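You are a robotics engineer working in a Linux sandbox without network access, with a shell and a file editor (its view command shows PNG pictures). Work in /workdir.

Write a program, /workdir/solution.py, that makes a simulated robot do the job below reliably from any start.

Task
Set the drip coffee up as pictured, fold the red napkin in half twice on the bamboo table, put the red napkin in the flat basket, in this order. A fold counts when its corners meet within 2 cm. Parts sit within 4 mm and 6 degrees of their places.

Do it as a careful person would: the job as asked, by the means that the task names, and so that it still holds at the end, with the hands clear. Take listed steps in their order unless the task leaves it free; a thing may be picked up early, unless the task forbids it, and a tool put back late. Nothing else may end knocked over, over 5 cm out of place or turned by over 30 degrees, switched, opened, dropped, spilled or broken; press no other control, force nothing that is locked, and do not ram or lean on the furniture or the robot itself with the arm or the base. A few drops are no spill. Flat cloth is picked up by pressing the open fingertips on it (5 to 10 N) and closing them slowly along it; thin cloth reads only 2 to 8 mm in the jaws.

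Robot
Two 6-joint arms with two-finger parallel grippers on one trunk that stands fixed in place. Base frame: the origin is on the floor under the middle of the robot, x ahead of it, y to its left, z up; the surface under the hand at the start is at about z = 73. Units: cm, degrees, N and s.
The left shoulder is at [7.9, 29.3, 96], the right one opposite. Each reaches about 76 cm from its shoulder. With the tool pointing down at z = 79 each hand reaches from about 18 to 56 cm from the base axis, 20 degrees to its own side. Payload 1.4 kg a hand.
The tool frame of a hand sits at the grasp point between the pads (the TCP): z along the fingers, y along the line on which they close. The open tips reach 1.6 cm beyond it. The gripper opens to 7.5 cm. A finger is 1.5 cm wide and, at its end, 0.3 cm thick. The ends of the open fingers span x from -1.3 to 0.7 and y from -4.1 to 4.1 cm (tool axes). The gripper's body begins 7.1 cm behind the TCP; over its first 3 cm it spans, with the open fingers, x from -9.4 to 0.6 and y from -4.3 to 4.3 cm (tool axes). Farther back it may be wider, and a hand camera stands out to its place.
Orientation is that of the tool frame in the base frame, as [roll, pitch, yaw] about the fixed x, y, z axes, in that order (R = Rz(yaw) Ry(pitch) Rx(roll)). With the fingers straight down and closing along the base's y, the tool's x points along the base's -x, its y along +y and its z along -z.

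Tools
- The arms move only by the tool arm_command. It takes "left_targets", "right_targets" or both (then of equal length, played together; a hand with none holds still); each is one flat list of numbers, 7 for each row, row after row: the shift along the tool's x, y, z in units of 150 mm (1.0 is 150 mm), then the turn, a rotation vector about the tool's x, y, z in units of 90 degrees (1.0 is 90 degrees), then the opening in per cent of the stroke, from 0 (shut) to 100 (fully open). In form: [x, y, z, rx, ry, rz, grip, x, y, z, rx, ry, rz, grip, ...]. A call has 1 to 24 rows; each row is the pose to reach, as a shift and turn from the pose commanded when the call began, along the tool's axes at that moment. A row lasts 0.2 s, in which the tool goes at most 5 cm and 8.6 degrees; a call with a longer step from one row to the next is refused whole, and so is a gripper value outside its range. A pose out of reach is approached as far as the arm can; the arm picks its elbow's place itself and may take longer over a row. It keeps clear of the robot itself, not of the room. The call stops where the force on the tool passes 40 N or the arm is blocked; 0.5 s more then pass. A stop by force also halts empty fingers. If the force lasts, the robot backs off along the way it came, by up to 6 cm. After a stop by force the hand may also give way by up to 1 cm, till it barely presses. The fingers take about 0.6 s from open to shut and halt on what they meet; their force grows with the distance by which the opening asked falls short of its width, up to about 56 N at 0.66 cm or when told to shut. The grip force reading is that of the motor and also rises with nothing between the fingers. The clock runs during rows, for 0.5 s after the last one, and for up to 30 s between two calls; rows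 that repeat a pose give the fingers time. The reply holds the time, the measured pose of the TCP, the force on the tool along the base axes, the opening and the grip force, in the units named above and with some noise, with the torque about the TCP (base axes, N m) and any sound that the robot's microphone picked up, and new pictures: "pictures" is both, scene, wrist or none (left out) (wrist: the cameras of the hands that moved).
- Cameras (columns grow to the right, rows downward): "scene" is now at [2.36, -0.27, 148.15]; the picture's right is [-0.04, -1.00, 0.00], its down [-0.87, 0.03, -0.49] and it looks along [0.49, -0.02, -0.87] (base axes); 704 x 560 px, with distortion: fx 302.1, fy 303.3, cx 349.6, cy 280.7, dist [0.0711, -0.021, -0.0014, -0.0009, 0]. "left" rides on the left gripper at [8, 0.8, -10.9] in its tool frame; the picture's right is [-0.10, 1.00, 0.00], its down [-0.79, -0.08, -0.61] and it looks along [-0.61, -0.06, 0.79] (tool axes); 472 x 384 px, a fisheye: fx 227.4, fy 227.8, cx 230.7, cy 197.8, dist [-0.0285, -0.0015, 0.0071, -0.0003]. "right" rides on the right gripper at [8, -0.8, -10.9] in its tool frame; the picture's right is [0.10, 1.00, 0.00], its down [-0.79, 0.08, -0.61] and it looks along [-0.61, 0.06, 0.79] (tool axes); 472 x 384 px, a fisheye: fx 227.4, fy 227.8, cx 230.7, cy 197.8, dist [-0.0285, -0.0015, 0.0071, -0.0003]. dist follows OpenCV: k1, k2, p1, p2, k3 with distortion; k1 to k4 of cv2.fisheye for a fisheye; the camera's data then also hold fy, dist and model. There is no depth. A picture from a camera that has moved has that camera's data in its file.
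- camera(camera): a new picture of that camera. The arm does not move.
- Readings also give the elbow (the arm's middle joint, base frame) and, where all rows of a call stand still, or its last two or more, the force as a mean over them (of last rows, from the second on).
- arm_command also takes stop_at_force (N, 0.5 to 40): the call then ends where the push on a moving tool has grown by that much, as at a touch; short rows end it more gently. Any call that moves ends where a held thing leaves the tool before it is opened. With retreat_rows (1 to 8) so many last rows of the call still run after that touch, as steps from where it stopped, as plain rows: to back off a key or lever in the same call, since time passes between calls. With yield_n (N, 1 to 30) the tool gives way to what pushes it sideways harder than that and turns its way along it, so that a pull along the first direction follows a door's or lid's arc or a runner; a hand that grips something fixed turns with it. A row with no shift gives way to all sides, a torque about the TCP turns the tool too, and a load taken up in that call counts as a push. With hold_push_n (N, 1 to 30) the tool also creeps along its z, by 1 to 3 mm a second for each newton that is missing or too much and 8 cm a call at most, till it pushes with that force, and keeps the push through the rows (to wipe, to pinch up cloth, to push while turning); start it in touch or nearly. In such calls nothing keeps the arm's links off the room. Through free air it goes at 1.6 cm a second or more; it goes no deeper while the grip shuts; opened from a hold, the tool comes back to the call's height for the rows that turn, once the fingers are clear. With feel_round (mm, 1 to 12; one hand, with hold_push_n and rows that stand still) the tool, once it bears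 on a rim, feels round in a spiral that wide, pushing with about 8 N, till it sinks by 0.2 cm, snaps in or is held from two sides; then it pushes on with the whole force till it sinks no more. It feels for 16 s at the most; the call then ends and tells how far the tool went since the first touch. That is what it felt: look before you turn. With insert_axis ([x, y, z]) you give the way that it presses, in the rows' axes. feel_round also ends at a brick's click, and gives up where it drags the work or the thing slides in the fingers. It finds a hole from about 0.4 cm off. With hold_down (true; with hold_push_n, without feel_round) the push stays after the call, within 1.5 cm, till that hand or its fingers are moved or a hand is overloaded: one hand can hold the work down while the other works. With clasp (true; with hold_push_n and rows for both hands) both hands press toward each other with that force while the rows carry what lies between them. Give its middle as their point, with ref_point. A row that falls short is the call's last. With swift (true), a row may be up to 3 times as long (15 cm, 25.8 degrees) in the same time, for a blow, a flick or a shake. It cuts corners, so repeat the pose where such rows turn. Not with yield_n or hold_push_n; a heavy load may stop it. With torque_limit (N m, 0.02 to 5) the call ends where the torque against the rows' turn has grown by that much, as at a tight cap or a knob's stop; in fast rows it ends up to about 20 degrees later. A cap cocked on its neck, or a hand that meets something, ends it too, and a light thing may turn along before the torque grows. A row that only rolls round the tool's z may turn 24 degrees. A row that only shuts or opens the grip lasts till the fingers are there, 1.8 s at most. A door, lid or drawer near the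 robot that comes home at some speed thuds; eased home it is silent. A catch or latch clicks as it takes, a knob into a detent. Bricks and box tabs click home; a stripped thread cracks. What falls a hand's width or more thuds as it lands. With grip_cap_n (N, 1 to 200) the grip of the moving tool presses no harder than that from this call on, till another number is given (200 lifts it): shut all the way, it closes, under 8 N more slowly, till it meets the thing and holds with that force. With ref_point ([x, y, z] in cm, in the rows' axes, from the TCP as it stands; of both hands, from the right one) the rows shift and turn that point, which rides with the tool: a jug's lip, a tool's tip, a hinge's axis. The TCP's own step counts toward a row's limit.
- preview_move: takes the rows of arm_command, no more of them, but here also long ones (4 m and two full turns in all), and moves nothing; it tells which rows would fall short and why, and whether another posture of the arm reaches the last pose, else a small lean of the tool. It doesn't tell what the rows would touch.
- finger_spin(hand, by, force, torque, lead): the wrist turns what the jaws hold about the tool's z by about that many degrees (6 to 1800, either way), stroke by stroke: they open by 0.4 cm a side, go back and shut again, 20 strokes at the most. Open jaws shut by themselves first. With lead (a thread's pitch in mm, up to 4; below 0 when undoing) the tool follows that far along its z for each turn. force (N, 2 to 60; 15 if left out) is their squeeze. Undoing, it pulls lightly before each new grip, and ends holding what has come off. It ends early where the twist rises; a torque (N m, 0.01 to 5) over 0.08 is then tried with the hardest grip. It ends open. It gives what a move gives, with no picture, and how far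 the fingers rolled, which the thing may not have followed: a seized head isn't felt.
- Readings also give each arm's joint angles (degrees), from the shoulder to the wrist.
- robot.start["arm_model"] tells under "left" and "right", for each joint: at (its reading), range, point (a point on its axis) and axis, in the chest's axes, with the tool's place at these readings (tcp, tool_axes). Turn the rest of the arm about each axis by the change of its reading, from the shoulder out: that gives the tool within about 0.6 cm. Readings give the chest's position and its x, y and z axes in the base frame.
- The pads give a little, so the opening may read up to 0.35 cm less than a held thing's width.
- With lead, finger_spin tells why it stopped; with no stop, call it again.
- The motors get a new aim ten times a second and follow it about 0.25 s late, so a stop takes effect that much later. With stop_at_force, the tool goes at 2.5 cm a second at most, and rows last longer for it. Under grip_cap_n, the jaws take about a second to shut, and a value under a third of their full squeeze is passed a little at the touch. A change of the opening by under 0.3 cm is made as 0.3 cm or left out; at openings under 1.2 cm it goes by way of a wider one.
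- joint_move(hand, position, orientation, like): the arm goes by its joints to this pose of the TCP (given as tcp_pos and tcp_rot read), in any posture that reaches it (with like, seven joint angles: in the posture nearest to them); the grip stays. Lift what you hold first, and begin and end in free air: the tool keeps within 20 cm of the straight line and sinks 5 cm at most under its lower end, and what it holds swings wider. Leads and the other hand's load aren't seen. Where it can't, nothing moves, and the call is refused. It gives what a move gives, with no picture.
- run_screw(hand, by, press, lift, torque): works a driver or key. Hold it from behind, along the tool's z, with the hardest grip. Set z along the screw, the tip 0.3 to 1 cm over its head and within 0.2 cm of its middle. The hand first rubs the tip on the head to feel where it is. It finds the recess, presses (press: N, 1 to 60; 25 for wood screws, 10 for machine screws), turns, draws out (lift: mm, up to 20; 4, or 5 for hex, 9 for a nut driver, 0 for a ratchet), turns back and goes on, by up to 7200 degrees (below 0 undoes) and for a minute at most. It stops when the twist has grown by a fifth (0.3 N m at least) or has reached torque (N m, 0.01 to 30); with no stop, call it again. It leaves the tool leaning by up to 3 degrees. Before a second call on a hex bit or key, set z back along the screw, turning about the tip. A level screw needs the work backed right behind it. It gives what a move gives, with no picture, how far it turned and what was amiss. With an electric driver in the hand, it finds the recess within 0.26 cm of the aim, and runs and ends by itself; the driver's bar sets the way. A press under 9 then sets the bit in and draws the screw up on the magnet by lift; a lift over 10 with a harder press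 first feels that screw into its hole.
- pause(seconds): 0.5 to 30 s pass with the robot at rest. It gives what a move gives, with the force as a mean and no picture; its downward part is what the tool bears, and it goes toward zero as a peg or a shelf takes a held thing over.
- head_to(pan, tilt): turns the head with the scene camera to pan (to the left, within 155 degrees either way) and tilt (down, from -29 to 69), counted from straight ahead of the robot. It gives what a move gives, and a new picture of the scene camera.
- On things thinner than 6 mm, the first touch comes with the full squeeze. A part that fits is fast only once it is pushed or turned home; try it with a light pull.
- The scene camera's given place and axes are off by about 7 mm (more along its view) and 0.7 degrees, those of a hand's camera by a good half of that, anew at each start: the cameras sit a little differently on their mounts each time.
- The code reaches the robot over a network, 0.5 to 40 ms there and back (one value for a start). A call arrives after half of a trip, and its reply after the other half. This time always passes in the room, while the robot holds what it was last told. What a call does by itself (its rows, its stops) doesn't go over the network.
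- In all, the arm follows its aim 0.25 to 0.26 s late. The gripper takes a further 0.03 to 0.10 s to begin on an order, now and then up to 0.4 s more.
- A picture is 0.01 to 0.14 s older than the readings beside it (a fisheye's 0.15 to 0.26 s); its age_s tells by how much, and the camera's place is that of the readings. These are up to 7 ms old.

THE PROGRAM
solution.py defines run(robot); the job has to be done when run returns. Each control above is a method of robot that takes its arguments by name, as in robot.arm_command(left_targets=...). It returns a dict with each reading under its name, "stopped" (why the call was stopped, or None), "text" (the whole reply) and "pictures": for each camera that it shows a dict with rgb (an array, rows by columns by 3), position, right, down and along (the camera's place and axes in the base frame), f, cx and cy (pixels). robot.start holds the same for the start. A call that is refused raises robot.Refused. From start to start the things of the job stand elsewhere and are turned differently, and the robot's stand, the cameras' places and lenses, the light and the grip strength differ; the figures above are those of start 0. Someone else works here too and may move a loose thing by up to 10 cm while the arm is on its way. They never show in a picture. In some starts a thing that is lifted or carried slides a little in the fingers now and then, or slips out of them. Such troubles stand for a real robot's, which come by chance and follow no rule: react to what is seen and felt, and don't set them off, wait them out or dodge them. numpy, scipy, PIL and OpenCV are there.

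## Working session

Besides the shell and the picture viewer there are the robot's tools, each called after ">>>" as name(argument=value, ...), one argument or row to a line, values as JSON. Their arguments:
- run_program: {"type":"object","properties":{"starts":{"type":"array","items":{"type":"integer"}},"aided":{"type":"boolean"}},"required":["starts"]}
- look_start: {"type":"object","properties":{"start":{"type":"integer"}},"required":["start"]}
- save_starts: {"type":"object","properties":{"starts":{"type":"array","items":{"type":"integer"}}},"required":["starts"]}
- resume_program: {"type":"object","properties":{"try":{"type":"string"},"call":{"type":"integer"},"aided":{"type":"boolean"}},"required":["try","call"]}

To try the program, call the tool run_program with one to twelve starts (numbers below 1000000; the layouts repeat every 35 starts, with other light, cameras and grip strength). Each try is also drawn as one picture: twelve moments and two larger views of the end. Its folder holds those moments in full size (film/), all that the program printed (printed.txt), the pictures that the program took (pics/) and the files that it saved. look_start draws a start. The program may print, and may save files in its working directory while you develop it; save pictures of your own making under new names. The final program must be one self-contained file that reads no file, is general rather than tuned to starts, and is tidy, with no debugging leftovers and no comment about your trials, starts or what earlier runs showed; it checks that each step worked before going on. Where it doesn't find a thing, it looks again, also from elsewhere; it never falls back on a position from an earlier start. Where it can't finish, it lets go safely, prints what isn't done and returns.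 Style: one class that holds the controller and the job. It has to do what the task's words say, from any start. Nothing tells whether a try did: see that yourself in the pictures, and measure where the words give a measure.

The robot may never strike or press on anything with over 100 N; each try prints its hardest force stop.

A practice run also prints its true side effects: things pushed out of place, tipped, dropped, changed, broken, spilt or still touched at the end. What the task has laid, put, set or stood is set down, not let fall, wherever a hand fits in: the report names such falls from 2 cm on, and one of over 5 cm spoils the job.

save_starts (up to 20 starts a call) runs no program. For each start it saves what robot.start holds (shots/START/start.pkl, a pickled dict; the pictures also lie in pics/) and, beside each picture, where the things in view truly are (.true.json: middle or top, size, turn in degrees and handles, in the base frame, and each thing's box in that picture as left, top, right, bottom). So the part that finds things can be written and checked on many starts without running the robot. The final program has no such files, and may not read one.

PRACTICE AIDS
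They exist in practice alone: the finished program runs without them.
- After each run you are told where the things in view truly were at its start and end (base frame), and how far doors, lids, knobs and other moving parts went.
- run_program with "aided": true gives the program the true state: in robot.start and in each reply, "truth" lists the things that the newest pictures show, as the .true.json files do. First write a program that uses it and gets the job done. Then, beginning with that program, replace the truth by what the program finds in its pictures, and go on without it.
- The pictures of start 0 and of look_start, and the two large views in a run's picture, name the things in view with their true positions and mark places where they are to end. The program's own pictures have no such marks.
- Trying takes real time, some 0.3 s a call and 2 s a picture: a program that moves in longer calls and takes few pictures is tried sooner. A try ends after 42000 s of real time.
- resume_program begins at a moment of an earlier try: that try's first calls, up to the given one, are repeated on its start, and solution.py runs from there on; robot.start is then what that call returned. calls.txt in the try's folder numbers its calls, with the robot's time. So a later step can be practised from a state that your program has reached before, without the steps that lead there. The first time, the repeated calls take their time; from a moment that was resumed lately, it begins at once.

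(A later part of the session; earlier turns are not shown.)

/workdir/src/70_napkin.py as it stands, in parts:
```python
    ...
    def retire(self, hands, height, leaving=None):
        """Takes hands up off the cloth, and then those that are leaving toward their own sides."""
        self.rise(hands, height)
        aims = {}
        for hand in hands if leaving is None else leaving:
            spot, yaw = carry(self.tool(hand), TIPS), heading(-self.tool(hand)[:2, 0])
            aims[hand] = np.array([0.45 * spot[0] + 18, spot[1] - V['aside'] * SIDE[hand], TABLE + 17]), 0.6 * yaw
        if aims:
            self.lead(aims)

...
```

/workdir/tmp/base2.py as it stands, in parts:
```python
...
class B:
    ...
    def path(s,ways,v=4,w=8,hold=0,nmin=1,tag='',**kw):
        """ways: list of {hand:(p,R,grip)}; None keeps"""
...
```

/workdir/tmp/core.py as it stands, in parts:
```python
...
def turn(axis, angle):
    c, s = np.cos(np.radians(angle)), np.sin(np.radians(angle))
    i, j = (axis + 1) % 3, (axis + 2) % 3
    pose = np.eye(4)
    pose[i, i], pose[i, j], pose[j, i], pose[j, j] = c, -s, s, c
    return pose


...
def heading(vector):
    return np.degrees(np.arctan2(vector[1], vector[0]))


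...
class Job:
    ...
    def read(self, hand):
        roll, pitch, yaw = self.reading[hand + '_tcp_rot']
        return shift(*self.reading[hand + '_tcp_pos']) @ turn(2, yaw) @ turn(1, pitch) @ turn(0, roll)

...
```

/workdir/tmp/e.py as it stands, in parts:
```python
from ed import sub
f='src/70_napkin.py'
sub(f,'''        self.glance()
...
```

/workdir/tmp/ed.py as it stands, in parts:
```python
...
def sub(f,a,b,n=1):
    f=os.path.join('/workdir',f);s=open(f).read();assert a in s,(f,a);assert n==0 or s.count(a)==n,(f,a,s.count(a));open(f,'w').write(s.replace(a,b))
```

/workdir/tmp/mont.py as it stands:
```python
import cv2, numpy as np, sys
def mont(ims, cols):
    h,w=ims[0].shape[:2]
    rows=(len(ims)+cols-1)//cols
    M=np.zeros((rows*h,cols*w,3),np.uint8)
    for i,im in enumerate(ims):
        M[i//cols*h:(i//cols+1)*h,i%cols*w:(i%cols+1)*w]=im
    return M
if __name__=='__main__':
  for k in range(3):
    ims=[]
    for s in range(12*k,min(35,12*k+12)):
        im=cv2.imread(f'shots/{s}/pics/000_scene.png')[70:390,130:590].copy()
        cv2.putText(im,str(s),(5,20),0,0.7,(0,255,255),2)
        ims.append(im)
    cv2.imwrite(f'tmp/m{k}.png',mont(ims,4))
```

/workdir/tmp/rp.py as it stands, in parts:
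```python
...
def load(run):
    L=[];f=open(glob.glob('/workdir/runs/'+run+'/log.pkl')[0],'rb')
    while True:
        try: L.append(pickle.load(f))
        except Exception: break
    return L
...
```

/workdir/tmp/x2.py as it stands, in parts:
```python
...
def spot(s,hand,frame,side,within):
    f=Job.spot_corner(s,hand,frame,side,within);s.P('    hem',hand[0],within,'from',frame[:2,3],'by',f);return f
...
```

```bash
cd /workdir && grep -n "def room_between" -A16 src/10_geom.py; python3 - <<'E'
import sys;sys.path.insert(0,'tmp')
from ed import sub
f='src/70_napkin.py'
sub(f,"np.array([0.45 * spot[0] + 18, spot[1]","np.array([0.55 * spot[0] + 16, spot[1]")
E
./build.sh dbg vars x2 x4; cd tmp; (timeout 560 python3 mock.py x4.py "tests=''" 29 7 & timeout 560 python3 mock.py x4.py "tests=''" 8 9 ; wait) 2>&1 | cut -c1-330
```

```text
114:def room_between(poses):
115-    """How far the two arms keep apart."""
116-    on, places, radii = ARM_BALLS[:, 0].astype(int), ARM_BALLS[:, 1:4], ARM_BALLS[:, 4]
117-    chains = (np.array(links(hand, joints(hand, poses[hand])))[on, :3] for hand in SIDE)
118-    left, right = (np.einsum('nij,nj->ni', chain[..., :3], places) + chain[..., 3] for chain in chains)
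119-    return (norm(left[:, None] - right, axis=2) - radii[:, None] - radii).min()
120-
121-
122-def body_room(hand, q):
123-    """How far the wrist and the hand keep from the robot's own cross beam and shoulder post."""
124-    chain = links(hand, q)
125-    points = np.vstack([chain[3][:3, 3], chain[4][:3, 3], carry(chain[6], [[-4.4, 0, -9], [-2, 0, -3], [7, 0, -11]])])
126-    beam = norm(np.maximum(abs(points - [0, 0, 83.2]) - [15, 42.5, 0.45], 0), axis=1)
127-    post = np.hypot(norm(points[:, :2] - [6, -30 * SIDE[hand]], axis=1) - 4, np.maximum(abs(points[:, 2] - 92) - 7, 0))
128-    return (np.minimum(beam, post) - GUARD).min()
129-
130-
8 t133 n66  | fir room 0.0 retire>lead at [41. 13.] th10 | sec  | sto   p[[-5,7,0],[-0,8,0]] [[1,13,-0],[-7,1,0]] t[[1,-4,0]] p[[1,12,0]] p[[0,13,0]] [[-28,39,-11]] [[0,22,0]] t[[0,4,0]]
29 t147 n72  | fir room -0.1 retire>lead at [41. 12.] th10 | sec  | sto   t[[2,7,-0],[-2,7,0]] p[[0,10,0],[0,10,0]] [[-0,13,0],[-6,0,0]] t[[1,-4,0]] p[[1,12,0]] p[[0,13,0]] [[-28,42,-11]] [[0,22,0]] t[[0,4,0]]
9 t133 n66  | fir  at [53. 13.] th10 | sec  | sto   p[[0,21,0],[0,21,0]] [[-20,38,0],[8,30,0]] t[[-0,10,0]] p[[0,13,0]] p[[0,13,0]] [[0,31,-4]] [[0,22,0]] t[[0,4,0]]
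7 t147 n72  | fir  at [41. 10.] th10 | sec  | sto   t[[2,7,0],[-2,7,0]] p[[-0,11,0],[-0,11,0]] [[-13,15,0],[6,2,0]] t[[1,-4,0]] p[[1,12,0]] p[[0,13,0]] [[-27,41,-7]] [[0,22,0]] t[[0,4,0]]
```

>>> run_program(
  starts=[805,806,807,808,811,812,814,821,826,831,834,838],
  aided=true,
)

```text
start 805: the program ran to its end; ended at 327 s after 152 calls; force stops 0; side effects: none; picture: runs/041_start805/film.png
truly, at the start (base frame, cm): coffee server middle [54.8, -5.6, 73.9], turned -92.0 degrees; small tumbler middle [38.6, 1.0, 76.9], turned -78.0 degrees; phin cup middle [31.9, -9.8, 76.0], turned -90.0 degrees; phin press middle [29.8, 2.6, 75.0], turned -76.0 degrees; phin lid middle [42.6, -7.6, 74.5], turned -97.0 degrees; milk pot middle [32.0, -17.5, 75.3], turned -90.0 degrees; small tea cup middle [42.6, -16.1, 75.1], turned -94.0 degrees; red napkin middle [46.7, 19.9, 73.0], its own corners [[30.3, 34.8, 73.1], [31.8, 4.6, 73.1], [62.1, 5.6, 73.1], [60.6, 35.8, 73.1]], 100% lying open; bamboo table top [60.0, 36.5, 73.0], turned -90.0 degrees; guest basket top [43.6, -31.4, 73.4], turned -91.0 degrees; flat basket middle [43.6, -31.4, 74.2], turned -91.0 degrees
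truly, at the end (base frame, cm): coffee server middle [54.8, -5.6, 73.9], turned -92.0 degrees; small tumbler middle [44.8, 4.7, 76.9], turned -100.0 degrees; phin cup middle [31.9, -9.8, 76.0], turned -90.0 degrees; phin press middle [34.2, -1.0, 75.0], turned -76.0 degrees; phin lid middle [42.6, -7.6, 74.5], turned -97.0 degrees; milk pot middle [32.0, -17.5, 75.3], turned -90.0 degrees; small tea cup middle [42.6, -16.1, 75.1], turned -94.0 degrees; red napkin middle [42.5, 17.1, 73.7], its own corners [[47.8, 24.7, 73.2], [48.1, 25.5, 73.2], [46.0, 27.1, 73.1], [48.0, 24.8, 73.1]], 27% lying open; bamboo table top [60.0, 36.5, 73.0], turned -90.0 degrees; guest basket top [43.6, -31.4, 73.4], turned -91.0 degrees; flat basket middle [43.6, -31.4, 74.2], turned -91.0 degrees

start 806: the program ran to its end; ended at 333 s after 148 calls; force stops 0; side effects: none; picture: runs/041_start806/film.png
truly, at the start (base frame, cm): coffee server middle [61.7, -20.1, 73.9], turned -80.0 degrees; small tumbler middle [44.4, -10.0, 76.9], turned -99.0 degrees; phin cup middle [39.4, -19.6, 76.0], turned -87.0 degrees; phin press middle [34.0, -7.3, 75.0], turned -93.0 degrees; phin lid middle [48.2, -19.2, 74.5], turned -87.0 degrees; milk pot middle [39.4, -28.5, 75.3], turned -84.0 degrees; small tea cup middle [48.8, -27.9, 75.1], turned -84.0 degrees; red napkin middle [52.0, 11.3, 73.0], its own corners [[34.8, 25.3, 73.1], [38.0, -4.8, 73.1], [68.2, -2.1, 73.1], [65.0, 27.9, 73.1]], 100% lying open; bamboo table top [65.0, 26.5, 73.0], turned -90.0 degrees; guest basket top [48.1, -43.2, 73.4], turned -91.0 degrees; flat basket middle [48.1, -43.2, 74.2], turned -91.0 degrees
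truly, at the end (base frame, cm): coffee server middle [61.7, -20.1, 73.9], turned -80.0 degrees; small tumbler middle [46.4, -5.9, 76.9], turned -57.0 degrees; phin cup middle [39.4, -19.6, 76.0], turned -87.0 degrees; phin press middle [34.0, -7.3, 75.0], turned -93.0 degrees; phin lid middle [48.2, -19.2, 74.5], turned -87.0 degrees; milk pot middle [39.4, -28.5, 75.3], turned -84.0 degrees; small tea cup middle [48.8, -27.9, 75.1], turned -84.0 degrees; red napkin middle [40.9, 4.9, 73.8], its own corners [[47.1, 12.7, 73.1], [46.7, 12.8, 73.3], [44.8, 14.0, 73.1], [47.1, 12.6, 73.1]], 25% lying open; bamboo table top [65.0, 26.5, 73.0], turned -90.0 degrees; guest basket top [48.1, -43.2, 73.4], turned -91.0 degrees; flat basket middle [48.1, -43.2, 74.2], turned -91.0 degrees; coffee leaflet middle [82.5, -12.6, 86.3], turned -91.0 degrees

start 807: the program ran to its end; ended at 330 s after 152 calls; force stops 0; side effects: none; picture: runs/041_start807/film.png
truly, at the start (base frame, cm): coffee server middle [61.3, -5.0, 73.9], turned -93.0 degrees; small tumbler middle [43.8, 0.7, 76.9], turned -10.0 degrees; phin cup middle [38.0, -8.7, 76.0], turned -90.0 degrees; phin press middle [35.6, 1.7, 75.0], turned 104.0 degrees; phin lid middle [46.1, -8.8, 74.5], turned -90.0 degrees; milk pot middle [36.4, -16.2, 75.3], turned -86.0 degrees; small tea cup middle [43.9, -16.3, 75.1], turned -89.0 degrees; red napkin middle [46.4, 21.7, 73.0], its own corners [[31.4, 38.1, 73.1], [30.1, 7.9, 73.1], [60.4, 6.0, 73.1], [61.7, 36.2, 73.1]], 100% lying open; bamboo table top [65.0, 36.5, 73.0], turned -90.0 degrees; guest basket top [45.3, -32.7, 73.4], turned -99.0 degrees; flat basket middle [45.3, -32.7, 74.2], turned -99.0 degrees
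truly, at the end (base frame, cm): coffee server middle [61.3, -5.0, 73.9], turned -93.0 degrees; small tumbler middle [52.2, 5.9, 76.9], turned -12.0 degrees; phin cup middle [38.0, -8.7, 76.0], turned -90.0 degrees; phin press middle [35.6, 1.7, 75.0], turned 104.0 degrees; phin lid middle [46.1, -8.8, 74.5], turned -90.0 degrees; milk pot middle [36.4, -16.2, 75.3], turned -86.0 degrees; small tea cup middle [43.9, -16.3, 75.1], turned -89.0 degrees; red napkin middle [42.5, 23.9, 73.5], its own corners [[48.0, 32.0, 73.2], [48.9, 31.9, 73.4], [47.5, 32.2, 74.3], [47.9, 31.9, 73.1]], 28% lying open; bamboo table top [65.0, 36.5, 73.0], turned -90.0 degrees; guest basket top [45.3, -32.7, 73.4], turned -99.0 degrees; flat basket middle [45.3, -32.7, 74.2], turned -99.0 degrees

start 808: the program ran to its end; ended at 324 s after 140 calls; force stops 0; side effects: none; picture: runs/041_start808/film.png
truly, at the start (base frame, cm): coffee server middle [61.6, -13.7, 73.9], turned -80.0 degrees; small tumbler middle [47.4, -5.9, 76.9], turned -63.0 degrees; phin cup middle [37.1, -13.2, 76.0], turned -85.0 degrees; phin press middle [37.7, -2.9, 75.0], turned -145.0 degrees; phin lid middle [47.8, -14.0, 74.5], turned -90.0 degrees; milk pot middle [37.3, -22.0, 75.3], turned -95.0 degrees; small tea cup middle [46.6, -21.5, 75.1], turned -89.0 degrees; red napkin middle [50.1, 17.5, 73.0], its own corners [[33.8, 32.6, 73.1], [35.1, 2.3, 73.1], [65.4, 3.0, 73.1], [64.1, 33.3, 73.1]], 100% lying open; bamboo table top [65.0, 31.5, 73.0], turned -90.0 degrees; guest basket top [53.9, -37.5, 73.4], turned -92.0 degrees; flat basket middle [53.9, -37.5, 74.2], turned -92.0 degrees
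truly, at the end (base frame, cm): coffee server middle [61.6, -13.7, 73.9], turned -80.0 degrees; small tumbler middle [47.2, -6.0, 76.9], turned -66.0 degrees; phin cup middle [37.1, -13.2, 76.0], turned -85.0 degrees; phin press middle [37.7, -2.9, 75.0], turned -145.0 degrees; phin lid middle [47.8, -14.0, 74.5], turned -90.0 degrees; milk pot middle [37.3, -22.0, 75.3], turned -95.0 degrees; small tea cup middle [46.6, -21.5, 75.1], turned -89.0 degrees; red napkin middle [43.9, 5.2, 73.7], its own corners [[50.7, 13.2, 73.5], [48.8, 13.2, 74.7], [39.4, 7.0, 73.8], [50.6, 13.2, 73.1]], 26% lying open; bamboo table top [65.0, 31.5, 73.0], turned -90.0 degrees; guest basket top [53.9, -37.5, 73.4], turned -92.0 degrees; flat basket middle [53.9, -37.5, 74.2], turned -92.0 degrees

start 811: the program ran to its end; ended at 334 s after 144 calls; force stops 0; side effects: none; picture: runs/041_start811/film.png
truly, at the start (base frame, cm): coffee server middle [56.1, -22.8, 73.9], turned -94.0 degrees; small tumbler middle [38.5, -13.8, 76.9], turned -152.0 degrees; phin cup middle [31.0, -23.6, 76.0], turned -172.0 degrees; phin press middle [29.7, -13.2, 75.0], turned -174.0 degrees; phin lid middle [42.5, -23.5, 74.5], turned -86.0 degrees; milk pot middle [33.9, -31.6, 75.3], turned -95.0 degrees; small tea cup middle [42.5, -32.3, 75.1], turned -91.0 degrees; red napkin middle [45.2, 7.6, 73.0], its own corners [[29.3, 23.1, 73.1], [29.8, -7.2, 73.1], [60.2, -7.3, 73.1], [59.6, 23.0, 73.1]], 100% lying open; bamboo table top [60.0, 21.5, 73.0], turned -90.0 degrees; guest basket top [42.6, -47.4, 73.4], turned -85.0 degrees; flat basket middle [42.6, -47.4, 74.2], turned -85.0 degrees
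truly, at the end (base frame, cm): coffee server middle [56.1, -22.8, 73.9], turned -94.0 degrees; small tumbler middle [40.8, -11.0, 75.6], turned -137.0 degrees; phin cup middle [31.0, -23.6, 76.0], turned -172.0 degrees; phin press middle [29.7, -13.2, 75.0], turned -174.0 degrees; phin lid middle [42.5, -23.5, 74.5], turned -86.0 degrees; milk pot middle [33.9, -31.6, 75.3], turned -95.0 degrees; small tea cup middle [42.5, -32.3, 75.1], turned -91.0 degrees; red napkin middle [39.6, 3.7, 74.1], its own corners [[45.4, 10.6, 73.1], [42.6, 10.9, 73.5], [37.2, 8.1, 74.1], [46.3, 9.4, 73.1]], 23% lying open; bamboo table top [60.0, 21.5, 73.0], turned -90.0 degrees; guest basket top [42.6, -47.4, 73.4], turned -85.0 degrees; flat basket middle [42.6, -47.4, 74.2], turned -85.0 degrees; teal t-shirt middle [51.6, 50.5, 73.2], its own corners (two of the hem, then the upper outer ends) [[29.7, 32.3, 73.2], [27.3, 65.5, 73.2], [61.3, 76.5, 73.3], [64.8, 26.2, 73.3]], the middle of its top edge [71.8, 52.0, 73.2], 100% lying open

start 812: the program ran to its end; ended at 331 s after 145 calls; force stops 0; side effects: guest napkin is still touched; picture: runs/041_start812/film.png
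truly, at the start (base frame, cm): coffee server middle [51.9, -24.5, 73.9], turned -72.0 degrees; small tumbler middle [37.8, -15.2, 76.9], turned -92.0 degrees; phin cup middle [28.8, -23.8, 76.0], turned -84.0 degrees; phin press middle [27.2, -12.2, 75.0], turned -81.0 degrees; phin lid middle [37.8, -23.9, 74.5], turned -89.0 degrees; milk pot middle [26.5, -32.3, 75.3], turned -83.0 degrees; small tea cup middle [36.4, -32.7, 75.1], turned -111.0 degrees; red napkin middle [37.5, 6.6, 73.0], its own corners [[22.8, 23.2, 73.1], [21.0, -7.0, 73.1], [51.3, -9.3, 73.1], [53.0, 20.9, 73.1]], 100% lying open; bamboo table top [55.0, 21.5, 73.0], turned -90.0 degrees; guest basket top [35.7, -47.6, 73.4], turned -91.0 degrees; flat basket middle [35.7, -47.6, 74.2], turned -91.0 degrees
truly, at the end (base frame, cm): coffee server middle [51.9, -24.5, 73.9], turned -72.0 degrees; small tumbler middle [45.5, -14.3, 75.6], turned -80.0 degrees; phin cup middle [28.8, -23.8, 76.0], turned -84.0 degrees; phin press middle [27.2, -12.2, 75.0], turned -81.0 degrees; phin lid middle [37.8, -23.9, 74.5], turned -89.0 degrees; milk pot middle [26.5, -32.3, 75.3], turned -83.0 degrees; small tea cup middle [36.4, -32.7, 75.1], turned -111.0 degrees; red napkin middle [44.9, 8.4, 73.5], its own corners [[50.9, 17.0, 73.1], [50.9, 16.0, 73.4], [50.0, 15.8, 74.0], [51.0, 16.1, 73.1]], 26% lying open; bamboo table top [55.0, 21.5, 73.0], turned -90.0 degrees; guest basket top [35.7, -47.6, 73.4], turned -91.0 degrees; flat basket middle [35.7, -47.6, 74.2], turned -91.0 degrees; coffee leaflet middle [75.1, -23.7, 86.3], turned -97.0 degrees

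start 814: the program ran to its end; ended at 333 s after 145 calls; force stops 0; side effects: guest napkin is still touched; picture: runs/041_start814/film.png
truly, at the start (base frame, cm): coffee server middle [64.5, -24.0, 73.9], turned -90.0 degrees; small tumbler middle [50.0, -13.8, 76.9], turned -97.0 degrees; phin cup middle [43.4, -23.8, 76.0], turned -170.0 degrees; phin press middle [40.1, -12.7, 75.0], turned -91.0 degrees; phin lid middle [52.5, -22.0, 74.5], turned -80.0 degrees; milk pot middle [40.1, -34.0, 75.3], turned -90.0 degrees; small tea cup middle [51.0, -32.2, 75.1], turned -83.0 degrees; red napkin middle [53.2, 6.3, 73.0], its own corners [[39.0, 23.4, 73.1], [36.3, -6.7, 73.1], [66.5, -10.1, 73.1], [69.2, 20.0, 73.1]], 100% lying open; bamboo table top [70.0, 21.5, 73.0], turned -90.0 degrees; guest basket top [54.0, -48.4, 73.4], turned -94.0 degrees; flat basket middle [54.0, -48.4, 74.2], turned -94.0 degrees
truly, at the end (base frame, cm): coffee server middle [64.5, -24.0, 73.9], turned -90.0 degrees; small tumbler middle [57.3, -11.5, 75.6], turned -65.0 degrees; phin cup middle [43.4, -23.8, 76.0], turned -170.0 degrees; phin press middle [40.1, -12.7, 75.0], turned -91.0 degrees; phin lid middle [52.5, -22.0, 74.5], turned -80.0 degrees; milk pot middle [40.1, -34.0, 75.3], turned -90.0 degrees; small tea cup middle [51.0, -32.2, 75.1], turned -83.0 degrees; red napkin middle [53.9, 13.5, 73.9], its own corners [[59.8, 21.5, 73.7], [58.7, 21.7, 73.5], [56.6, 22.4, 73.7], [60.3, 20.9, 73.1]], 21% lying open; bamboo table top [70.0, 21.5, 73.0], turned -90.0 degrees; guest basket top [54.0, -48.4, 73.4], turned -94.0 degrees; flat basket middle [54.0, -48.4, 74.2], turned -94.0 degrees; teal t-shirt middle [61.6, 50.5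, 73.2], its own corners (two of the hem, then the upper outer ends) [[39.7, 32.3, 73.2], [37.3, 65.5, 73.2], [71.3, 76.5, 73.3], [74.8, 26.2, 73.3]], the middle of its top edge [81.8, 52.0, 73.2], 100% lying open

start 821: the program ran to its end; ended at 315 s after 133 calls; force stops 0; side effects: none; picture: runs/041_start821/film.png
truly, at the start (base frame, cm): coffee server middle [65.5, -25.1, 73.9], turned -95.0 degrees; small tumbler middle [51.8, -15.2, 76.9], turned -100.0 degrees; phin cup middle [40.6, -23.3, 76.0], turned -71.0 degrees; phin press middle [42.4, -13.0, 75.0], turned -108.0 degrees; phin lid middle [52.6, -23.5, 74.5], turned -93.0 degrees; milk pot middle [42.4, -32.9, 75.3], turned -93.0 degrees; small tea cup middle [50.4, -31.3, 75.1], turned -96.0 degrees; red napkin middle [55.5, 7.2, 73.0], its own corners [[40.9, 23.9, 73.1], [38.9, -6.2, 73.1], [69.1, -8.9, 73.1], [71.2, 21.3, 73.1]], 100% lying open; bamboo table top [70.0, 21.5, 73.0], turned -90.0 degrees; guest basket top [54.5, -48.0, 73.4], turned -83.0 degrees; flat basket middle [54.5, -48.0, 74.2], turned -83.0 degrees
truly, at the end (base frame, cm): coffee server middle [65.8, -25.7, 73.9], turned -95.0 degrees; small tumbler middle [60.5, -14.4, 76.9], turned -168.0 degrees; phin cup middle [40.6, -23.3, 76.0], turned -71.0 degrees; phin press middle [42.4, -13.0, 75.0], turned -108.0 degrees; phin lid middle [52.6, -23.5, 74.5], turned -93.0 degrees; milk pot middle [42.4, -32.9, 75.3], turned -93.0 degrees; small tea cup middle [50.4, -31.3, 75.1], turned -96.0 degrees; red napkin middle [57.6, 10.2, 74.0], its own corners [[65.0, 14.6, 73.3], [63.9, 14.6, 75.4], [64.3, 15.9, 73.6], [65.4, 15.7, 73.1]], 25% lying open; bamboo table top [70.0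, 21.5, 73.0], turned -90.0 degrees; guest basket top [54.5, -48.0, 73.4], turned -83.0 degrees; flat basket middle [54.5, -48.0, 74.2], turned -83.0 degrees

start 826: the program ran to its end; ended at 332 s after 143 calls; force stops 0; side effects: none; picture: runs/041_start826/film.png
truly, at the start (base frame, cm): coffee server middle [59.7, -15.0, 73.9], turned -89.0 degrees; small tumbler middle [47.1, -10.2, 76.9], turned -113.0 degrees; phin cup middle [37.8, -18.5, 76.0], turned -93.0 degrees; phin press middle [36.2, -9.0, 75.0], turned 55.0 degrees; phin lid middle [47.8, -19.0, 74.5], turned -90.0 degrees; milk pot middle [37.2, -26.2, 75.3], turned -87.0 degrees; small tea cup middle [44.1, -26.6, 75.1], turned 98.0 degrees; red napkin middle [47.5, 12.2, 73.0], its own corners [[31.3, 27.3, 73.1], [32.4, -2.9, 73.1], [62.8, -2.3, 73.1], [61.6, 27.9, 73.1]], 100% lying open; bamboo table top [65.0, 26.5, 73.0], turned -90.0 degrees; guest basket top [47.9, -42.0, 73.4], turned -85.0 degrees; flat basket middle [47.9, -42.0, 74.2], turned -85.0 degrees
truly, at the end (base frame, cm): coffee server middle [61.2, -15.2, 73.9], turned -95.0 degrees; small tumbler middle [52.3, -8.8, 76.9], turned -128.0 degrees; phin cup middle [37.8, -18.5, 76.0], turned -93.0 degrees; phin press middle [36.2, -9.0, 75.0], turned 55.0 degrees; phin lid middle [47.8, -19.0, 74.5], turned -90.0 degrees; milk pot middle [37.2, -26.2, 75.3], turned -87.0 degrees; small tea cup middle [44.1, -26.6, 75.1], turned 98.0 degrees; red napkin middle [37.0, 3.0, 73.8], its own corners [[44.5, 9.8, 73.1], [42.9, 11.2, 73.6], [39.5, 12.3, 73.3], [44.1, 9.8, 73.1]], 27% lying open; bamboo table top [65.0, 26.5, 73.0], turned -90.0 degrees; guest basket top [47.9, -42.0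, 73.4], turned -85.0 degrees; flat basket middle [47.9, -42.0, 74.2], turned -85.0 degrees; teal t-shirt middle [56.6, 55.5, 73.2], its own corners (two of the hem, then the upper outer ends) [[34.7, 37.3, 73.2], [32.3, 70.5, 73.2], [66.3, 81.5, 73.3], [69.8, 31.2, 73.3]], the middle of its top edge [76.8, 57.0, 73.2], 100% lying open

start 831: the program ran to its end; ended at 330 s after 145 calls; force stops 0; side effects: guest napkin is still touched; picture: runs/041_start831/film.png
truly, at the start (base frame, cm): coffee server middle [55.0, -18.4, 73.9], turned -89.0 degrees; small tumbler middle [39.3, -9.7, 76.9], turned -95.0 degrees; phin cup middle [33.0, -18.7, 76.0], turned -90.0 degrees; phin press middle [30.8, -8.3, 75.0], turned -68.0 degrees; phin lid middle [42.7, -18.6, 74.5], turned -80.0 degrees; milk pot middle [28.8, -34.7, 75.3], turned 38.0 degrees; small tea cup middle [34.2, -26.8, 75.1], turned -85.0 degrees; red napkin middle [41.1, 11.3, 73.0], its own corners [[25.7, 27.3, 73.1], [25.2, -2.9, 73.1], [55.5, -4.1, 73.1], [56.1, 26.2, 73.1]], 100% lying open; bamboo table top [60.0, 26.5, 73.0], turned -90.0 degrees; guest basket top [44.1, -43.2, 73.4], turned -88.0 degrees; flat basket middle [44.1, -43.2, 74.2], turned -88.0 degrees
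truly, at the end (base frame, cm): coffee server middle [55.0, -18.4, 73.9], turned -89.0 degrees; small tumbler middle [39.3, -9.6, 76.9], turned -99.0 degrees; phin cup middle [33.0, -18.7, 76.0], turned -90.0 degrees; phin press middle [30.8, -8.3, 75.0], turned -68.0 degrees; phin lid middle [42.7, -18.6, 74.5], turned -80.0 degrees; milk pot middle [28.8, -34.7, 75.3], turned 38.0 degrees; small tea cup middle [34.2, -26.8, 75.1], turned -85.0 degrees; red napkin middle [48.7, 12.3, 74.0], its own corners [[54.7, 19.8, 73.2], [51.7, 20.4, 73.1], [53.1, 21.0, 73.2], [53.4, 20.4, 73.2]], 21% lying open; guest basket top [44.1, -43.2, 73.4], turned -88.0 degrees; flat basket middle [44.1, -43.2, 74.2], turned -88.0 degrees

start 834: the program ran to its end; ended at 344 s after 142 calls; force stops 0; side effects: guest napkin is still touched; picture: runs/041_start834/film.png
truly, at the start (base frame, cm): coffee server middle [50.4, -17.5, 73.9], turned -91.0 degrees; small tumbler middle [37.0, -8.9, 76.9], turned -79.0 degrees; phin cup middle [27.6, -19.5, 76.0], turned -87.0 degrees; phin press middle [24.9, -7.3, 75.0], turned 63.0 degrees; phin lid middle [38.1, -17.9, 74.5], turned -103.0 degrees; milk pot middle [26.9, -27.5, 75.3], turned -82.0 degrees; small tea cup middle [34.8, -28.2, 75.1], turned -81.0 degrees; red napkin middle [37.6, 13.0, 73.0], its own corners [[21.8, 28.6, 73.1], [22.1, -1.7, 73.1], [52.5, -1.9, 73.1], [52.1, 28.3, 73.1]], 100% lying open; bamboo table top [55.0, 26.5, 73.0], turned -90.0 degrees; guest basket top [39.2, -43.3, 73.4], turned -89.0 degrees; flat basket middle [39.2, -43.3, 74.2], turned -89.0 degrees; coffee leaflet middle [72.6, -16.8, 86.3], turned -80.0 degrees
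truly, at the end (base frame, cm): coffee server middle [50.6, -17.6, 73.9], turned -91.0 degrees; small tumbler middle [41.8, -10.6, 75.6], turned -8.0 degrees; phin cup middle [27.6, -19.5, 76.0], turned -87.0 degrees; phin press middle [24.9, -7.3, 75.0], turned 63.0 degrees; phin lid middle [38.1, -17.9, 74.5], turned -103.0 degrees; milk pot middle [26.9, -27.5, 75.3], turned -82.0 degrees; small tea cup middle [34.8, -28.2, 75.1], turned -81.0 degrees; red napkin middle [42.3, 0.3, 73.8], its own corners [[47.8, 6.2, 73.1], [50.7, 6.7, 75.3], [49.9, 5.5, 74.8], [47.4, 6.0, 73.1]], 26% lying open; bamboo table top [55.0, 26.5, 73.0], turned -90.0 degrees; guest basket top [39.2, -43.3, 73.4], turned -89.0 degrees; coffee leaflet middle [72.6, -16.8, 86.3], turned -80.0 degrees; flat basket middle [39.2, -43.3, 74.2], turned -89.0 degrees

start 838: the program ran to its end; ended at 332 s after 148 calls; force stops 0; side effects: guest napkin is still touched; picture: runs/041_start838/film.png
truly, at the start (base frame, cm): coffee server middle [60.7, -21.8, 73.9], turned -89.0 degrees; small tumbler middle [39.8, -8.9, 76.9], turned -177.0 degrees; phin cup middle [33.0, -22.6, 76.0], turned -89.0 degrees; phin press middle [30.8, -9.4, 75.0], turned -63.0 degrees; phin lid middle [47.6, -17.5, 74.5], turned -94.0 degrees; milk pot middle [26.6, -32.8, 75.3], turned 9.0 degrees; small tea cup middle [42.1, -28.4, 75.1], turned -89.0 degrees; red napkin middle [48.6, 12.1, 73.0], its own corners [[33.4, 28.2, 73.1], [32.6, -2.0, 73.1], [62.9, -3.4, 73.1], [63.7, 26.8, 73.1]], 100% lying open; bamboo table top [60.0, 26.5, 73.0], turned -90.0 degrees; guest basket top [41.3, -43.1, 73.4], turned -85.0 degrees; flat basket middle [41.3, -43.1, 74.2],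 turned -85.0 degrees
truly, at the end (base frame, cm): coffee server middle [60.7, -21.8, 73.9], turned -89.0 degrees; small tumbler middle [40.0, -9.3, 76.9], turned -179.0 degrees; phin cup middle [33.0, -22.6, 76.0], turned -89.0 degrees; phin press middle [30.8, -9.4, 75.0], turned -63.0 degrees; phin lid middle [47.6, -17.5, 74.5], turned -94.0 degrees; milk pot middle [26.6, -32.8, 75.3], turned 9.0 degrees; small tea cup middle [42.1, -28.4, 75.1], turned -89.0 degrees; red napkin middle [46.6, 5.3, 74.0], its own corners [[52.1, 14.1, 73.1], [51.5, 13.7, 74.3], [43.2, 4.5, 75.0], [54.1, 12.3, 73.6]], 22% lying open; guest basket top [41.3, -43.1, 73.4], turned -85.0 degrees; flat basket middle [41.3, -43.1, 74.2], turned -85.0 degrees; coffee leaflet middle [81.9, -11.6, 86.3], turned -85.0 degrees
```

```bash
cd /workdir; cd tmp; cat rp.py; cat > seq.py <<'E'
# seq.py RUN: napkin offsets at the end of each phase
from rp import *
for d in sorted(glob.glob('/workdir/runs/'+sys.argv[1]+'*')):
    L=load(d.split('/')[-1]);o=open(d+'/out.txt').read();k=d.split('start')[-1];print(k,o.split('\n')[0][:90],[l[3:50] for l in o.split('\n') if l[:2]=='>>'][:8])
    S=[];
    for e in L:
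        t=e['state']['truth'].get('red napkin');w=e['where'].split('>')
        if not t or t['lies_open']>.9: continue
        w='>'.join(w)
        if w.endswith('open_toward') and 'second' in w: tag='opn'+e['cam'][0]
        elif 'first' in w and w.endswith('smooth>touch'): tag='F1a'
        elif 'second' in w and w.endswith('smooth>touch'): tag='pre'
        elif 'survey' in w: tag='srv'
        elif w.endswith('pinch>rise') and 'second' not in w and 'first' not in w: tag='pin'
        else: continue
        if S and S[-1][0]==tag: S.pop()
        S.append((tag,e))
    for tag,e in S:
        if len(sys.argv)>2 and tag not in sys.argv[2:]: continue
        t=e['state']['truth']['red napkin'];C=np.array(t['own_corners']);f=lambda v:'%4.1f,%4.1f,%4.1f'%tuple(v@R);one=norm(C[2]-C[3])>22
        a=heading(C[3]-C[2]) if one else heading((C[3]+C[0])/2-t['centre'])-45;R=turn(2,a)[:3,:3]
        print('   %-4s#%d a%3.0f 0-3 %s | 1-2 %s'%(tag,e['i'],a,f(C[0]-C[3]),f(C[1]-C[2])),'' if one else '| 2-3 %s MAX %.1f xy %.1f'%(f(C[2]-C[3]),norm(C[:,None]-C,axis=2).max(),norm(C[:,None,:2]-C[:,:2],axis=2).max()))
E
python3 seq.py 041 F1a srv pre pin
```

```text
import pickle,cv2,numpy as np,sys,glob,copy
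sys.path.insert(0,'/workdir/tmp')
import core as c
from core import *
from mont import mont
from shapefit import drawfit,NM
np.set_printoptions(precision=2,suppress=True,linewidth=170)
def load(run):
    L=[];f=open(glob.glob('/workdir/runs/'+run+'/log.pkl')[0],'rb')
    while True:
        try: L.append(pickle.load(f))
        except Exception: break
    return L
def pic(e): return dict(e['pic'],rgb=cv2.imdecode(e['png'],1))
def job(e):
    j=Job.__new__(Job);j.__dict__.update(copy.deepcopy(e['state']));j.pictures={};return j
def show(j,cam,sc=2,names=None):
    p=j.pictures[cam];P={n:j.pose(n) for n in j.anchor}
    return drawfit(p,p['rgb'],j.eye(cam),P,sc,names)
def crop(j,cam,name,im,sc,half=110,z=3):
    u=project(j.pictures[cam],carry(invert(j.eye(cam))@j.pose(name),[0,0,z]))
    x,y=int(u[0]*sc),int(u[1]*sc);h=int(half*sc)
    im=cv2.copyMakeBorder(im,h,h,h,h,0);return im[max(y,0):max(y,0)+2*h,max(x,0):max(x,0)+2*h]
if __name__=='__main__':
    L=load(sys.argv[1]);name=sys.argv[2];ims=[];sc=float(sys.argv[3]);half=int(sys.argv[4])
    for a in sys.argv[5:]:
        raw=a.endswith('r');e=L[int(a.rstrip('r'))];j=job(e);j.observe(e['cam'],pic(e))
        im=show(j,e['cam'],sc,['basket'] if raw else None)
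        if raw: im=cv2.resize(pic(e)['rgb'][...,::-1],None,fx=sc,fy=sc,interpolation=cv2.INTER_CUBIC)
        if name!='all': im=crop(j,e['cam'],name,im,sc,half)
        im=np.ascontiguousarray(im);cv2.putText(im,a,(5,20),0,.7,(0,255,255),2);ims.append(im)
    cv2.imwrite('/workdir/tmp/a.png',mont(ims,max(1,min(len(ims),1400//ims[0].shape[1]))))
805 {'tests': 'oc'} ['Done.']
   F1a #29 a  9 0-3 -0.2,-1.7, 0.1 | 1-2  0.8,-2.6, 0.2 
   srv #32 a  9 0-3  0.1,-1.6, 0.0 | 1-2  0.6,-3.1, 0.1 
   pre #60 a 10 0-3  0.1,-0.6, 0.0 | 1-2  1.8,-2.4, 0.6 | 2-3 -1.0, 0.5, 1.6 MAX 3.0 xy 3.0
   srv #63 a  9 0-3  0.1,-0.5, 0.0 | 1-2  1.6,-2.6, 0.8 | 2-3 -0.2, 1.0, 0.0 MAX 3.2 xy 3.0
   pin #69 a  9 0-3 -0.0,-0.1, 0.6 | 1-2 -0.5,-0.5, 0.3 | 2-3  0.2, 0.3, 1.1 MAX 1.4 xy 0.7
   srv #74 a 10 0-3 -0.4,-0.0, 0.0 | 1-2  0.4,-1.4, 0.2 | 2-3 -0.3, 0.7, 0.4 MAX 1.4 xy 1.4
   pin #80 a 13 0-3 -0.1, 0.0, 0.0 | 1-2  1.3,-1.3,-0.4 | 2-3 -1.0, 2.2, 0.4 MAX 2.5 xy 2.4
   srv #85 a 10 0-3 -0.2,-0.1, 0.1 | 1-2  1.8,-1.9, 0.1 | 2-3 -1.6, 2.6, 0.0 MAX 3.0 xy 3.0
806 {'tests': 'Lco', 'inset2': (2.8, 1.2)} ['the arm did not get to where it was sent', 'the arm did not get to where it was sent', 'the arm did not get to where it was sent', '                                              ^']
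   F1a #37 a  7 0-3 -0.0,-1.0, 0.2 | 1-2  0.7,-2.2, 0.3 
   srv #40 a  8 0-3  0.1,-1.0, 0.2 | 1-2  0.9,-1.0, 0.1 
   pre #68 a 13 0-3  0.1,-0.1, 0.0 | 1-2  1.2,-0.5,-0.9 | 2-3 -1.8, 0.8, 0.9 MAX 2.2 xy 2.1
   srv #71 a 13 0-3  0.1,-0.1, 0.0 | 1-2  1.0,-0.4, 0.0 | 2-3 -1.3, 0.9, 0.1 MAX 1.7 xy 1.7
   pin #80 a 12 0-3  0.0, 0.2, 0.0 | 1-2  1.7,-1.2,-0.3 | 2-3 -2.0, 1.8, 0.3 MAX 2.7 xy 2.7
   srv #85 a  6 0-3  0.0, 0.1, 0.0 | 1-2  1.8,-1.4, 0.2 | 2-3 -2.1, 1.6, 0.0 MAX 2.7 xy 2.7
807 {'tests': 'FsLc', 'lift4': 0.1, 'deep3': 3.8} ['                                              ^']
   F1a #37 a 10 0-3 -0.2,-0.7, 0.3 | 1-2  0.7,-2.1, 0.1 
   srv #40 a  8 0-3 -0.1,-0.6, 0.3 | 1-2  0.6,-2.3, 0.1 
   pre #68 a 18 0-3  0.1, 0.1, 0.1 | 1-2  2.9,-0.1,-1.7 | 2-3 -1.5, 0.1, 1.9 MAX 3.4 xy 2.9
   srv #71 a 19 0-3  0.1, 0.1, 0.1 | 1-2  0.7,-0.1,-0.7 | 2-3  0.7, 0.2, 1.0 MAX 1.4 xy 1.4
   pin #80 a 16 0-3  0.1, 0.1, 0.1 | 1-2  1.6,-0.6,-0.9 | 2-3 -0.5, 0.5, 1.2 MAX 1.9 xy 1.7
   srv #85 a 16 0-3  0.1, 0.1, 0.1 | 1-2  1.4,-0.5,-1.0 | 2-3 -0.4, 0.3, 1.3 MAX 1.8 xy 1.5
808 {'tests': 'oc'} ['Done.']
   F1a #31 a  8 0-3  0.2,-1.5, 0.2 | 1-2  0.8,-2.3, 0.3 
   srv #34 a  8 0-3  0.3,-1.6, 0.2 | 1-2  0.9,-3.5, 0.1 
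   pre #62 a  1 0-3  0.4,-0.5, 0.0 | 1-2  9.2, 2.8, 2.2 | 2-3 -10.8,-5.1, 0.8 MAX 12.1 xy 12.1
   srv #65 a  1 0-3  0.4,-0.3, 0.0 | 1-2 10.4, 3.6, 1.1 | 2-3 -10.9,-4.9, 0.7 MAX 12.2 xy 12.2
   pin #71 a  3 0-3  0.1, 0.1, 0.8 | 1-2  9.6, 3.2, 2.7 | 2-3 -10.6,-4.1, 0.4 MAX 11.6 xy 11.5
   srv #76 a  3 0-3  0.1,-0.1, 0.5 | 1-2 10.1, 4.4, 1.3 | 2-3 -11.4,-4.7, 0.4 MAX 12.4 xy 12.4
   pin #82 a  6 0-3  0.2,-0.0, 0.1 | 1-2  9.4, 6.0, 1.0 | 2-3 -11.2,-5.8, 0.7 MAX 12.8 xy 12.8
   srv #87 a  5 0-3  0.1,-0.0, 0.4 | 1-2  9.9, 5.4, 0.9 | 2-3 -11.7,-5.2, 0.7 MAX 12.9 xy 12.9
811 {'tests': 'Lco', 'inset2': (2.8, 1.2)} ['the fingers did not catch the napkin', '                                              ^']
   F1a #31 a 10 0-3  0.6,-1.5, 0.5 | 1-2  1.4,-1.4, 0.5 
   srv #34 a 10 0-3  0.8,-1.4, 0.4 | 1-2  1.6,-2.6, 0.1 
   pre #62 a  8 0-3 -0.2, 0.5, 0.0 | 1-2  5.3, 3.0,-0.2 | 2-3 -8.6,-2.4, 0.4 MAX 9.0 xy 9.0
   srv #65 a  9 0-3 -0.3, 0.7, 0.0 | 1-2  5.4, 3.0,-0.5 | 2-3 -8.8,-2.3, 0.7 MAX 9.1 xy 9.1
   pin #74 a -4 0-3 -0.2, 0.8, 0.0 | 1-2  5.1, 3.0,-0.9 | 2-3 -8.5,-1.9, 1.3 MAX 8.8 xy 8.7
   srv #79 a -5 0-3 -0.2, 0.8, 0.0 | 1-2  5.6, 3.0,-0.7 | 2-3 -9.0,-1.7, 1.1 MAX 9.2 xy 9.2
   pin #85 a  0 0-3 -0.9, 1.2, 0.0 | 1-2  5.4, 2.8,-0.6 | 2-3 -9.1,-1.3, 1.0 MAX 9.2 xy 9.2
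812 {'tests': 'FsLc', 'lift4': 0.1, 'deep3': 3.8} ['                                              ^']
   F1a #37 a  5 0-3 -0.3,-0.6, 0.1 | 1-2  0.6,-2.1, 0.4 
   srv #40 a  2 0-3 -0.2,-0.6, 0.1 | 1-2  0.8,-0.5, 0.1 
   pre #68 a  7 0-3 -0.0, 0.7, 0.0 | 1-2  1.1, 0.7,-0.3 | 2-3 -1.3,-0.8, 0.6 MAX 2.1 xy 2.0
   srv #71 a  9 0-3  0.0, 0.8, 0.0 | 1-2 -0.6, 1.5, 0.2 | 2-3  0.4,-1.6, 0.2 MAX 2.4 xy 2.4
   pin #80 a 11 0-3 -0.0, 0.8, 0.0 | 1-2  1.1, 0.2,-0.3 | 2-3 -1.3,-0.3, 0.5 MAX 1.7 xy 1.6
   srv #85 a  7 0-3 -0.0, 0.7, 0.0 | 1-2  1.0, 0.3,-0.3 | 2-3 -1.2,-0.5, 0.5 MAX 1.7 xy 1.6
814 {'tests': 'oc'} ['                                              ^']
   F1a #37 a  8 0-3 -0.7,-1.0, 0.3 | 1-2  0.4,-2.3, 0.2 
   srv #40 a  9 0-3 -0.8,-1.0, 0.3 | 1-2  0.4,-2.7, 0.1 
   pre #68 a 10 0-3 -0.4,-0.0, 0.6 | 1-2  4.0,-2.0, 1.4 | 2-3 -4.6, 0.4, 1.2 MAX 4.8 xy 4.6
   srv #71 a 10 0-3 -0.4, 0.1, 0.4 | 1-2  1.6,-2.5, 0.3 | 2-3 -1.5, 0.9, 0.4 MAX 3.0 xy 3.0
   pin #77 a 10 0-3 -0.5,-0.6, 1.6 | 1-2 -0.5,-0.6,-0.4 | 2-3 -0.2,-0.3, 1.4 MAX 1.8 xy 1.2
   srv #82 a  6 0-3 -0.6,-0.2, 1.3 | 1-2  0.7,-1.4, 0.2 | 2-3 -1.2, 0.7, 0.9 MAX 1.7 xy 1.5
821 {'tests': 'Lco', 'inset2': (2.8, 1.2)} ['Done.']
   F1a #31 a 10 0-3 -0.6,-0.2, 0.5 | 1-2  0.8,-2.3, 0.1 
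   srv #34 a 11 0-3 -0.5,-0.2, 0.4 | 1-2  1.0,-2.9, 0.1 
   pre #62 a  5 0-3 -0.6, 0.7, 0.0 | 1-2  1.1,-2.0, 1.6 | 2-3 -2.4, 0.5, 0.6 MAX 3.1 xy 2.4
   srv #65 a  5 0-3 -0.6, 1.0, 0.0 | 1-2  2.0,-2.8, 1.4 | 2-3 -2.3, 0.7, 0.0 MAX 3.7 xy 3.5
   pin #74 a  4 0-3 -0.4, 1.2, 0.0 | 1-2  2.7,-1.6, 1.5 | 2-3 -3.2, 1.5, 0.0 MAX 3.5 xy 3.5
   srv #79 a -5 0-3 -0.6, 1.3, 0.0 | 1-2  2.9,-1.9, 1.9 | 2-3 -3.5, 1.3, 0.0 MAX 3.9 xy 3.8
   pin #85 a-12 0-3 -0.2,-0.6,-0.2 | 1-2 -0.5,-0.6, 2.3 | 2-3 -0.3,-0.4,-0.2 MAX 2.5 xy 1.3
   srv #90 a-12 0-3 -0.2,-1.2, 0.2 | 1-2 -0.1,-1.4, 1.8 | 2-3 -1.1,-0.0, 0.5 MAX 3.0 xy 1.9
826 {'tests': 'FsLc', 'lift4': 0.1, 'deep3': 3.8} ['                                              ^']
   F1a #31 a  7 0-3  0.3,-1.3, 0.5 | 1-2  0.7,-1.8, 0.2 
   srv #34 a  8 0-3  0.3,-1.4, 0.5 | 1-2  0.8,-0.7, 0.1 
   pre #62 a  4 0-3  0.6,-0.4, 0.0 | 1-2  3.1,-0.3,-0.4 | 2-3 -3.6, 1.2, 0.9 MAX 4.6 xy 4.5
   srv #65 a  6 0-3  0.5,-0.2, 0.0 | 1-2  3.1,-0.7, 0.4 | 2-3 -3.4, 1.5, 0.2 MAX 4.2 xy 4.2
   pin #74 a  6 0-3  0.5,-0.1, 0.0 | 1-2  3.1,-0.4, 0.4 | 2-3 -3.9, 1.6, 0.2 MAX 4.7 xy 4.7
   srv #79 a  6 0-3  0.5,-0.1, 0.0 | 1-2  2.9,-0.6, 0.4 | 2-3 -3.7, 1.7, 0.2 MAX 4.5 xy 4.5
   pin #88 a  3 0-3  0.4, 0.2, 0.0 | 1-2  3.4,-0.4, 0.5 | 2-3 -4.7, 2.2, 0.1 MAX 5.5 xy 5.5
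831 {'tests': 'oc'} ['                                              ^']
   F1a #37 a  7 0-3  0.4,-2.0, 0.0 | 1-2  1.5,-1.9, 0.1 
   srv #40 a  8 0-3  0.2,-2.0, 0.0 | 1-2  1.4,-1.6, 0.1 
   pre #68 a  7 0-3  0.8,-0.7, 0.0 | 1-2  0.5,-1.2,-0.2 | 2-3 -1.9, 1.3, 0.2 MAX 3.4 xy 3.4
   srv #71 a  8 0-3  0.8,-0.6, 0.0 | 1-2 -1.6,-1.0, 0.0 | 2-3  0.1, 1.3, 0.0 MAX 2.6 xy 2.6
   pin #77 a  8 0-3  0.1, 0.1, 0.7 | 1-2 -1.2,-1.1,-1.1 | 2-3  0.4, 0.4, 1.2 MAX 2.0 xy 1.6
   srv #82 a  7 0-3  0.6,-0.5, 0.4 | 1-2 -1.4,-0.3,-0.4 | 2-3  0.0, 0.2, 0.0 MAX 2.2 xy 2.1
834 {'tests': 'Lco', 'inset2': (2.8, 1.2)} ['                                              ^']
   F1a #37 a 11 0-3 -0.3,-0.7, 0.3 | 1-2  1.1,-1.5, 1.6 
   srv #40 a 11 0-3 -0.4,-0.7, 0.2 | 1-2  0.9, 0.1, 0.2 
   pre #68 a 18 0-3  0.2, 0.3, 0.0 | 1-2  7.8, 1.1,-2.1 | 2-3 -4.1,-0.6, 2.3 MAX 8.2 xy 7.9
   srv #71 a 18 0-3  0.3, 0.2, 0.0 | 1-2  2.7, 2.3,-0.3 | 2-3  1.5,-1.8, 0.5 MAX 4.2 xy 4.2
   pin #80 a  7 0-3  0.5, 0.4, 0.0 | 1-2  2.0, 1.1,-0.2 | 2-3  2.4,-0.2, 0.5 MAX 4.4 xy 4.4
   srv #85 a  2 0-3  0.2, 0.5, 0.0 | 1-2  1.5, 1.2, 0.0 | 2-3  1.7, 0.3, 0.3 MAX 3.6 xy 3.6
838 {'tests': 'FsLc', 'lift4': 0.1, 'deep3': 3.8} ['                                              ^']
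   F1a #31 a  8 0-3 -0.2,-0.7, 0.7 | 1-2  0.8,-1.3, 0.6 
   srv #34 a  9 0-3 -0.2,-0.6, 0.7 | 1-2  0.6,-0.6, 0.3 
   pre #62 a  3 0-3 -1.9, 1.6, 0.0 | 1-2 12.4, 8.4,-0.1 | 2-3 -15.2,-7.2, 1.6 MAX 16.9 xy 16.8
   srv #65 a  5 0-3 -2.1, 1.8, 0.0 | 1-2 12.6, 8.6,-0.8 | 2-3 -15.3,-7.1, 1.6 MAX 17.0 xy 16.9
   pin #74 a  7 0-3 -2.0, 1.8, 0.0 | 1-2 10.9, 7.7, 0.7 | 2-3 -13.5,-6.1, 0.2 MAX 14.8 xy 14.8
   srv #79 a  1 0-3 -2.0, 1.7, 0.0 | 1-2 11.1, 7.9, 0.4 | 2-3 -13.7,-6.3, 0.6 MAX 15.0 xy 15.0
```

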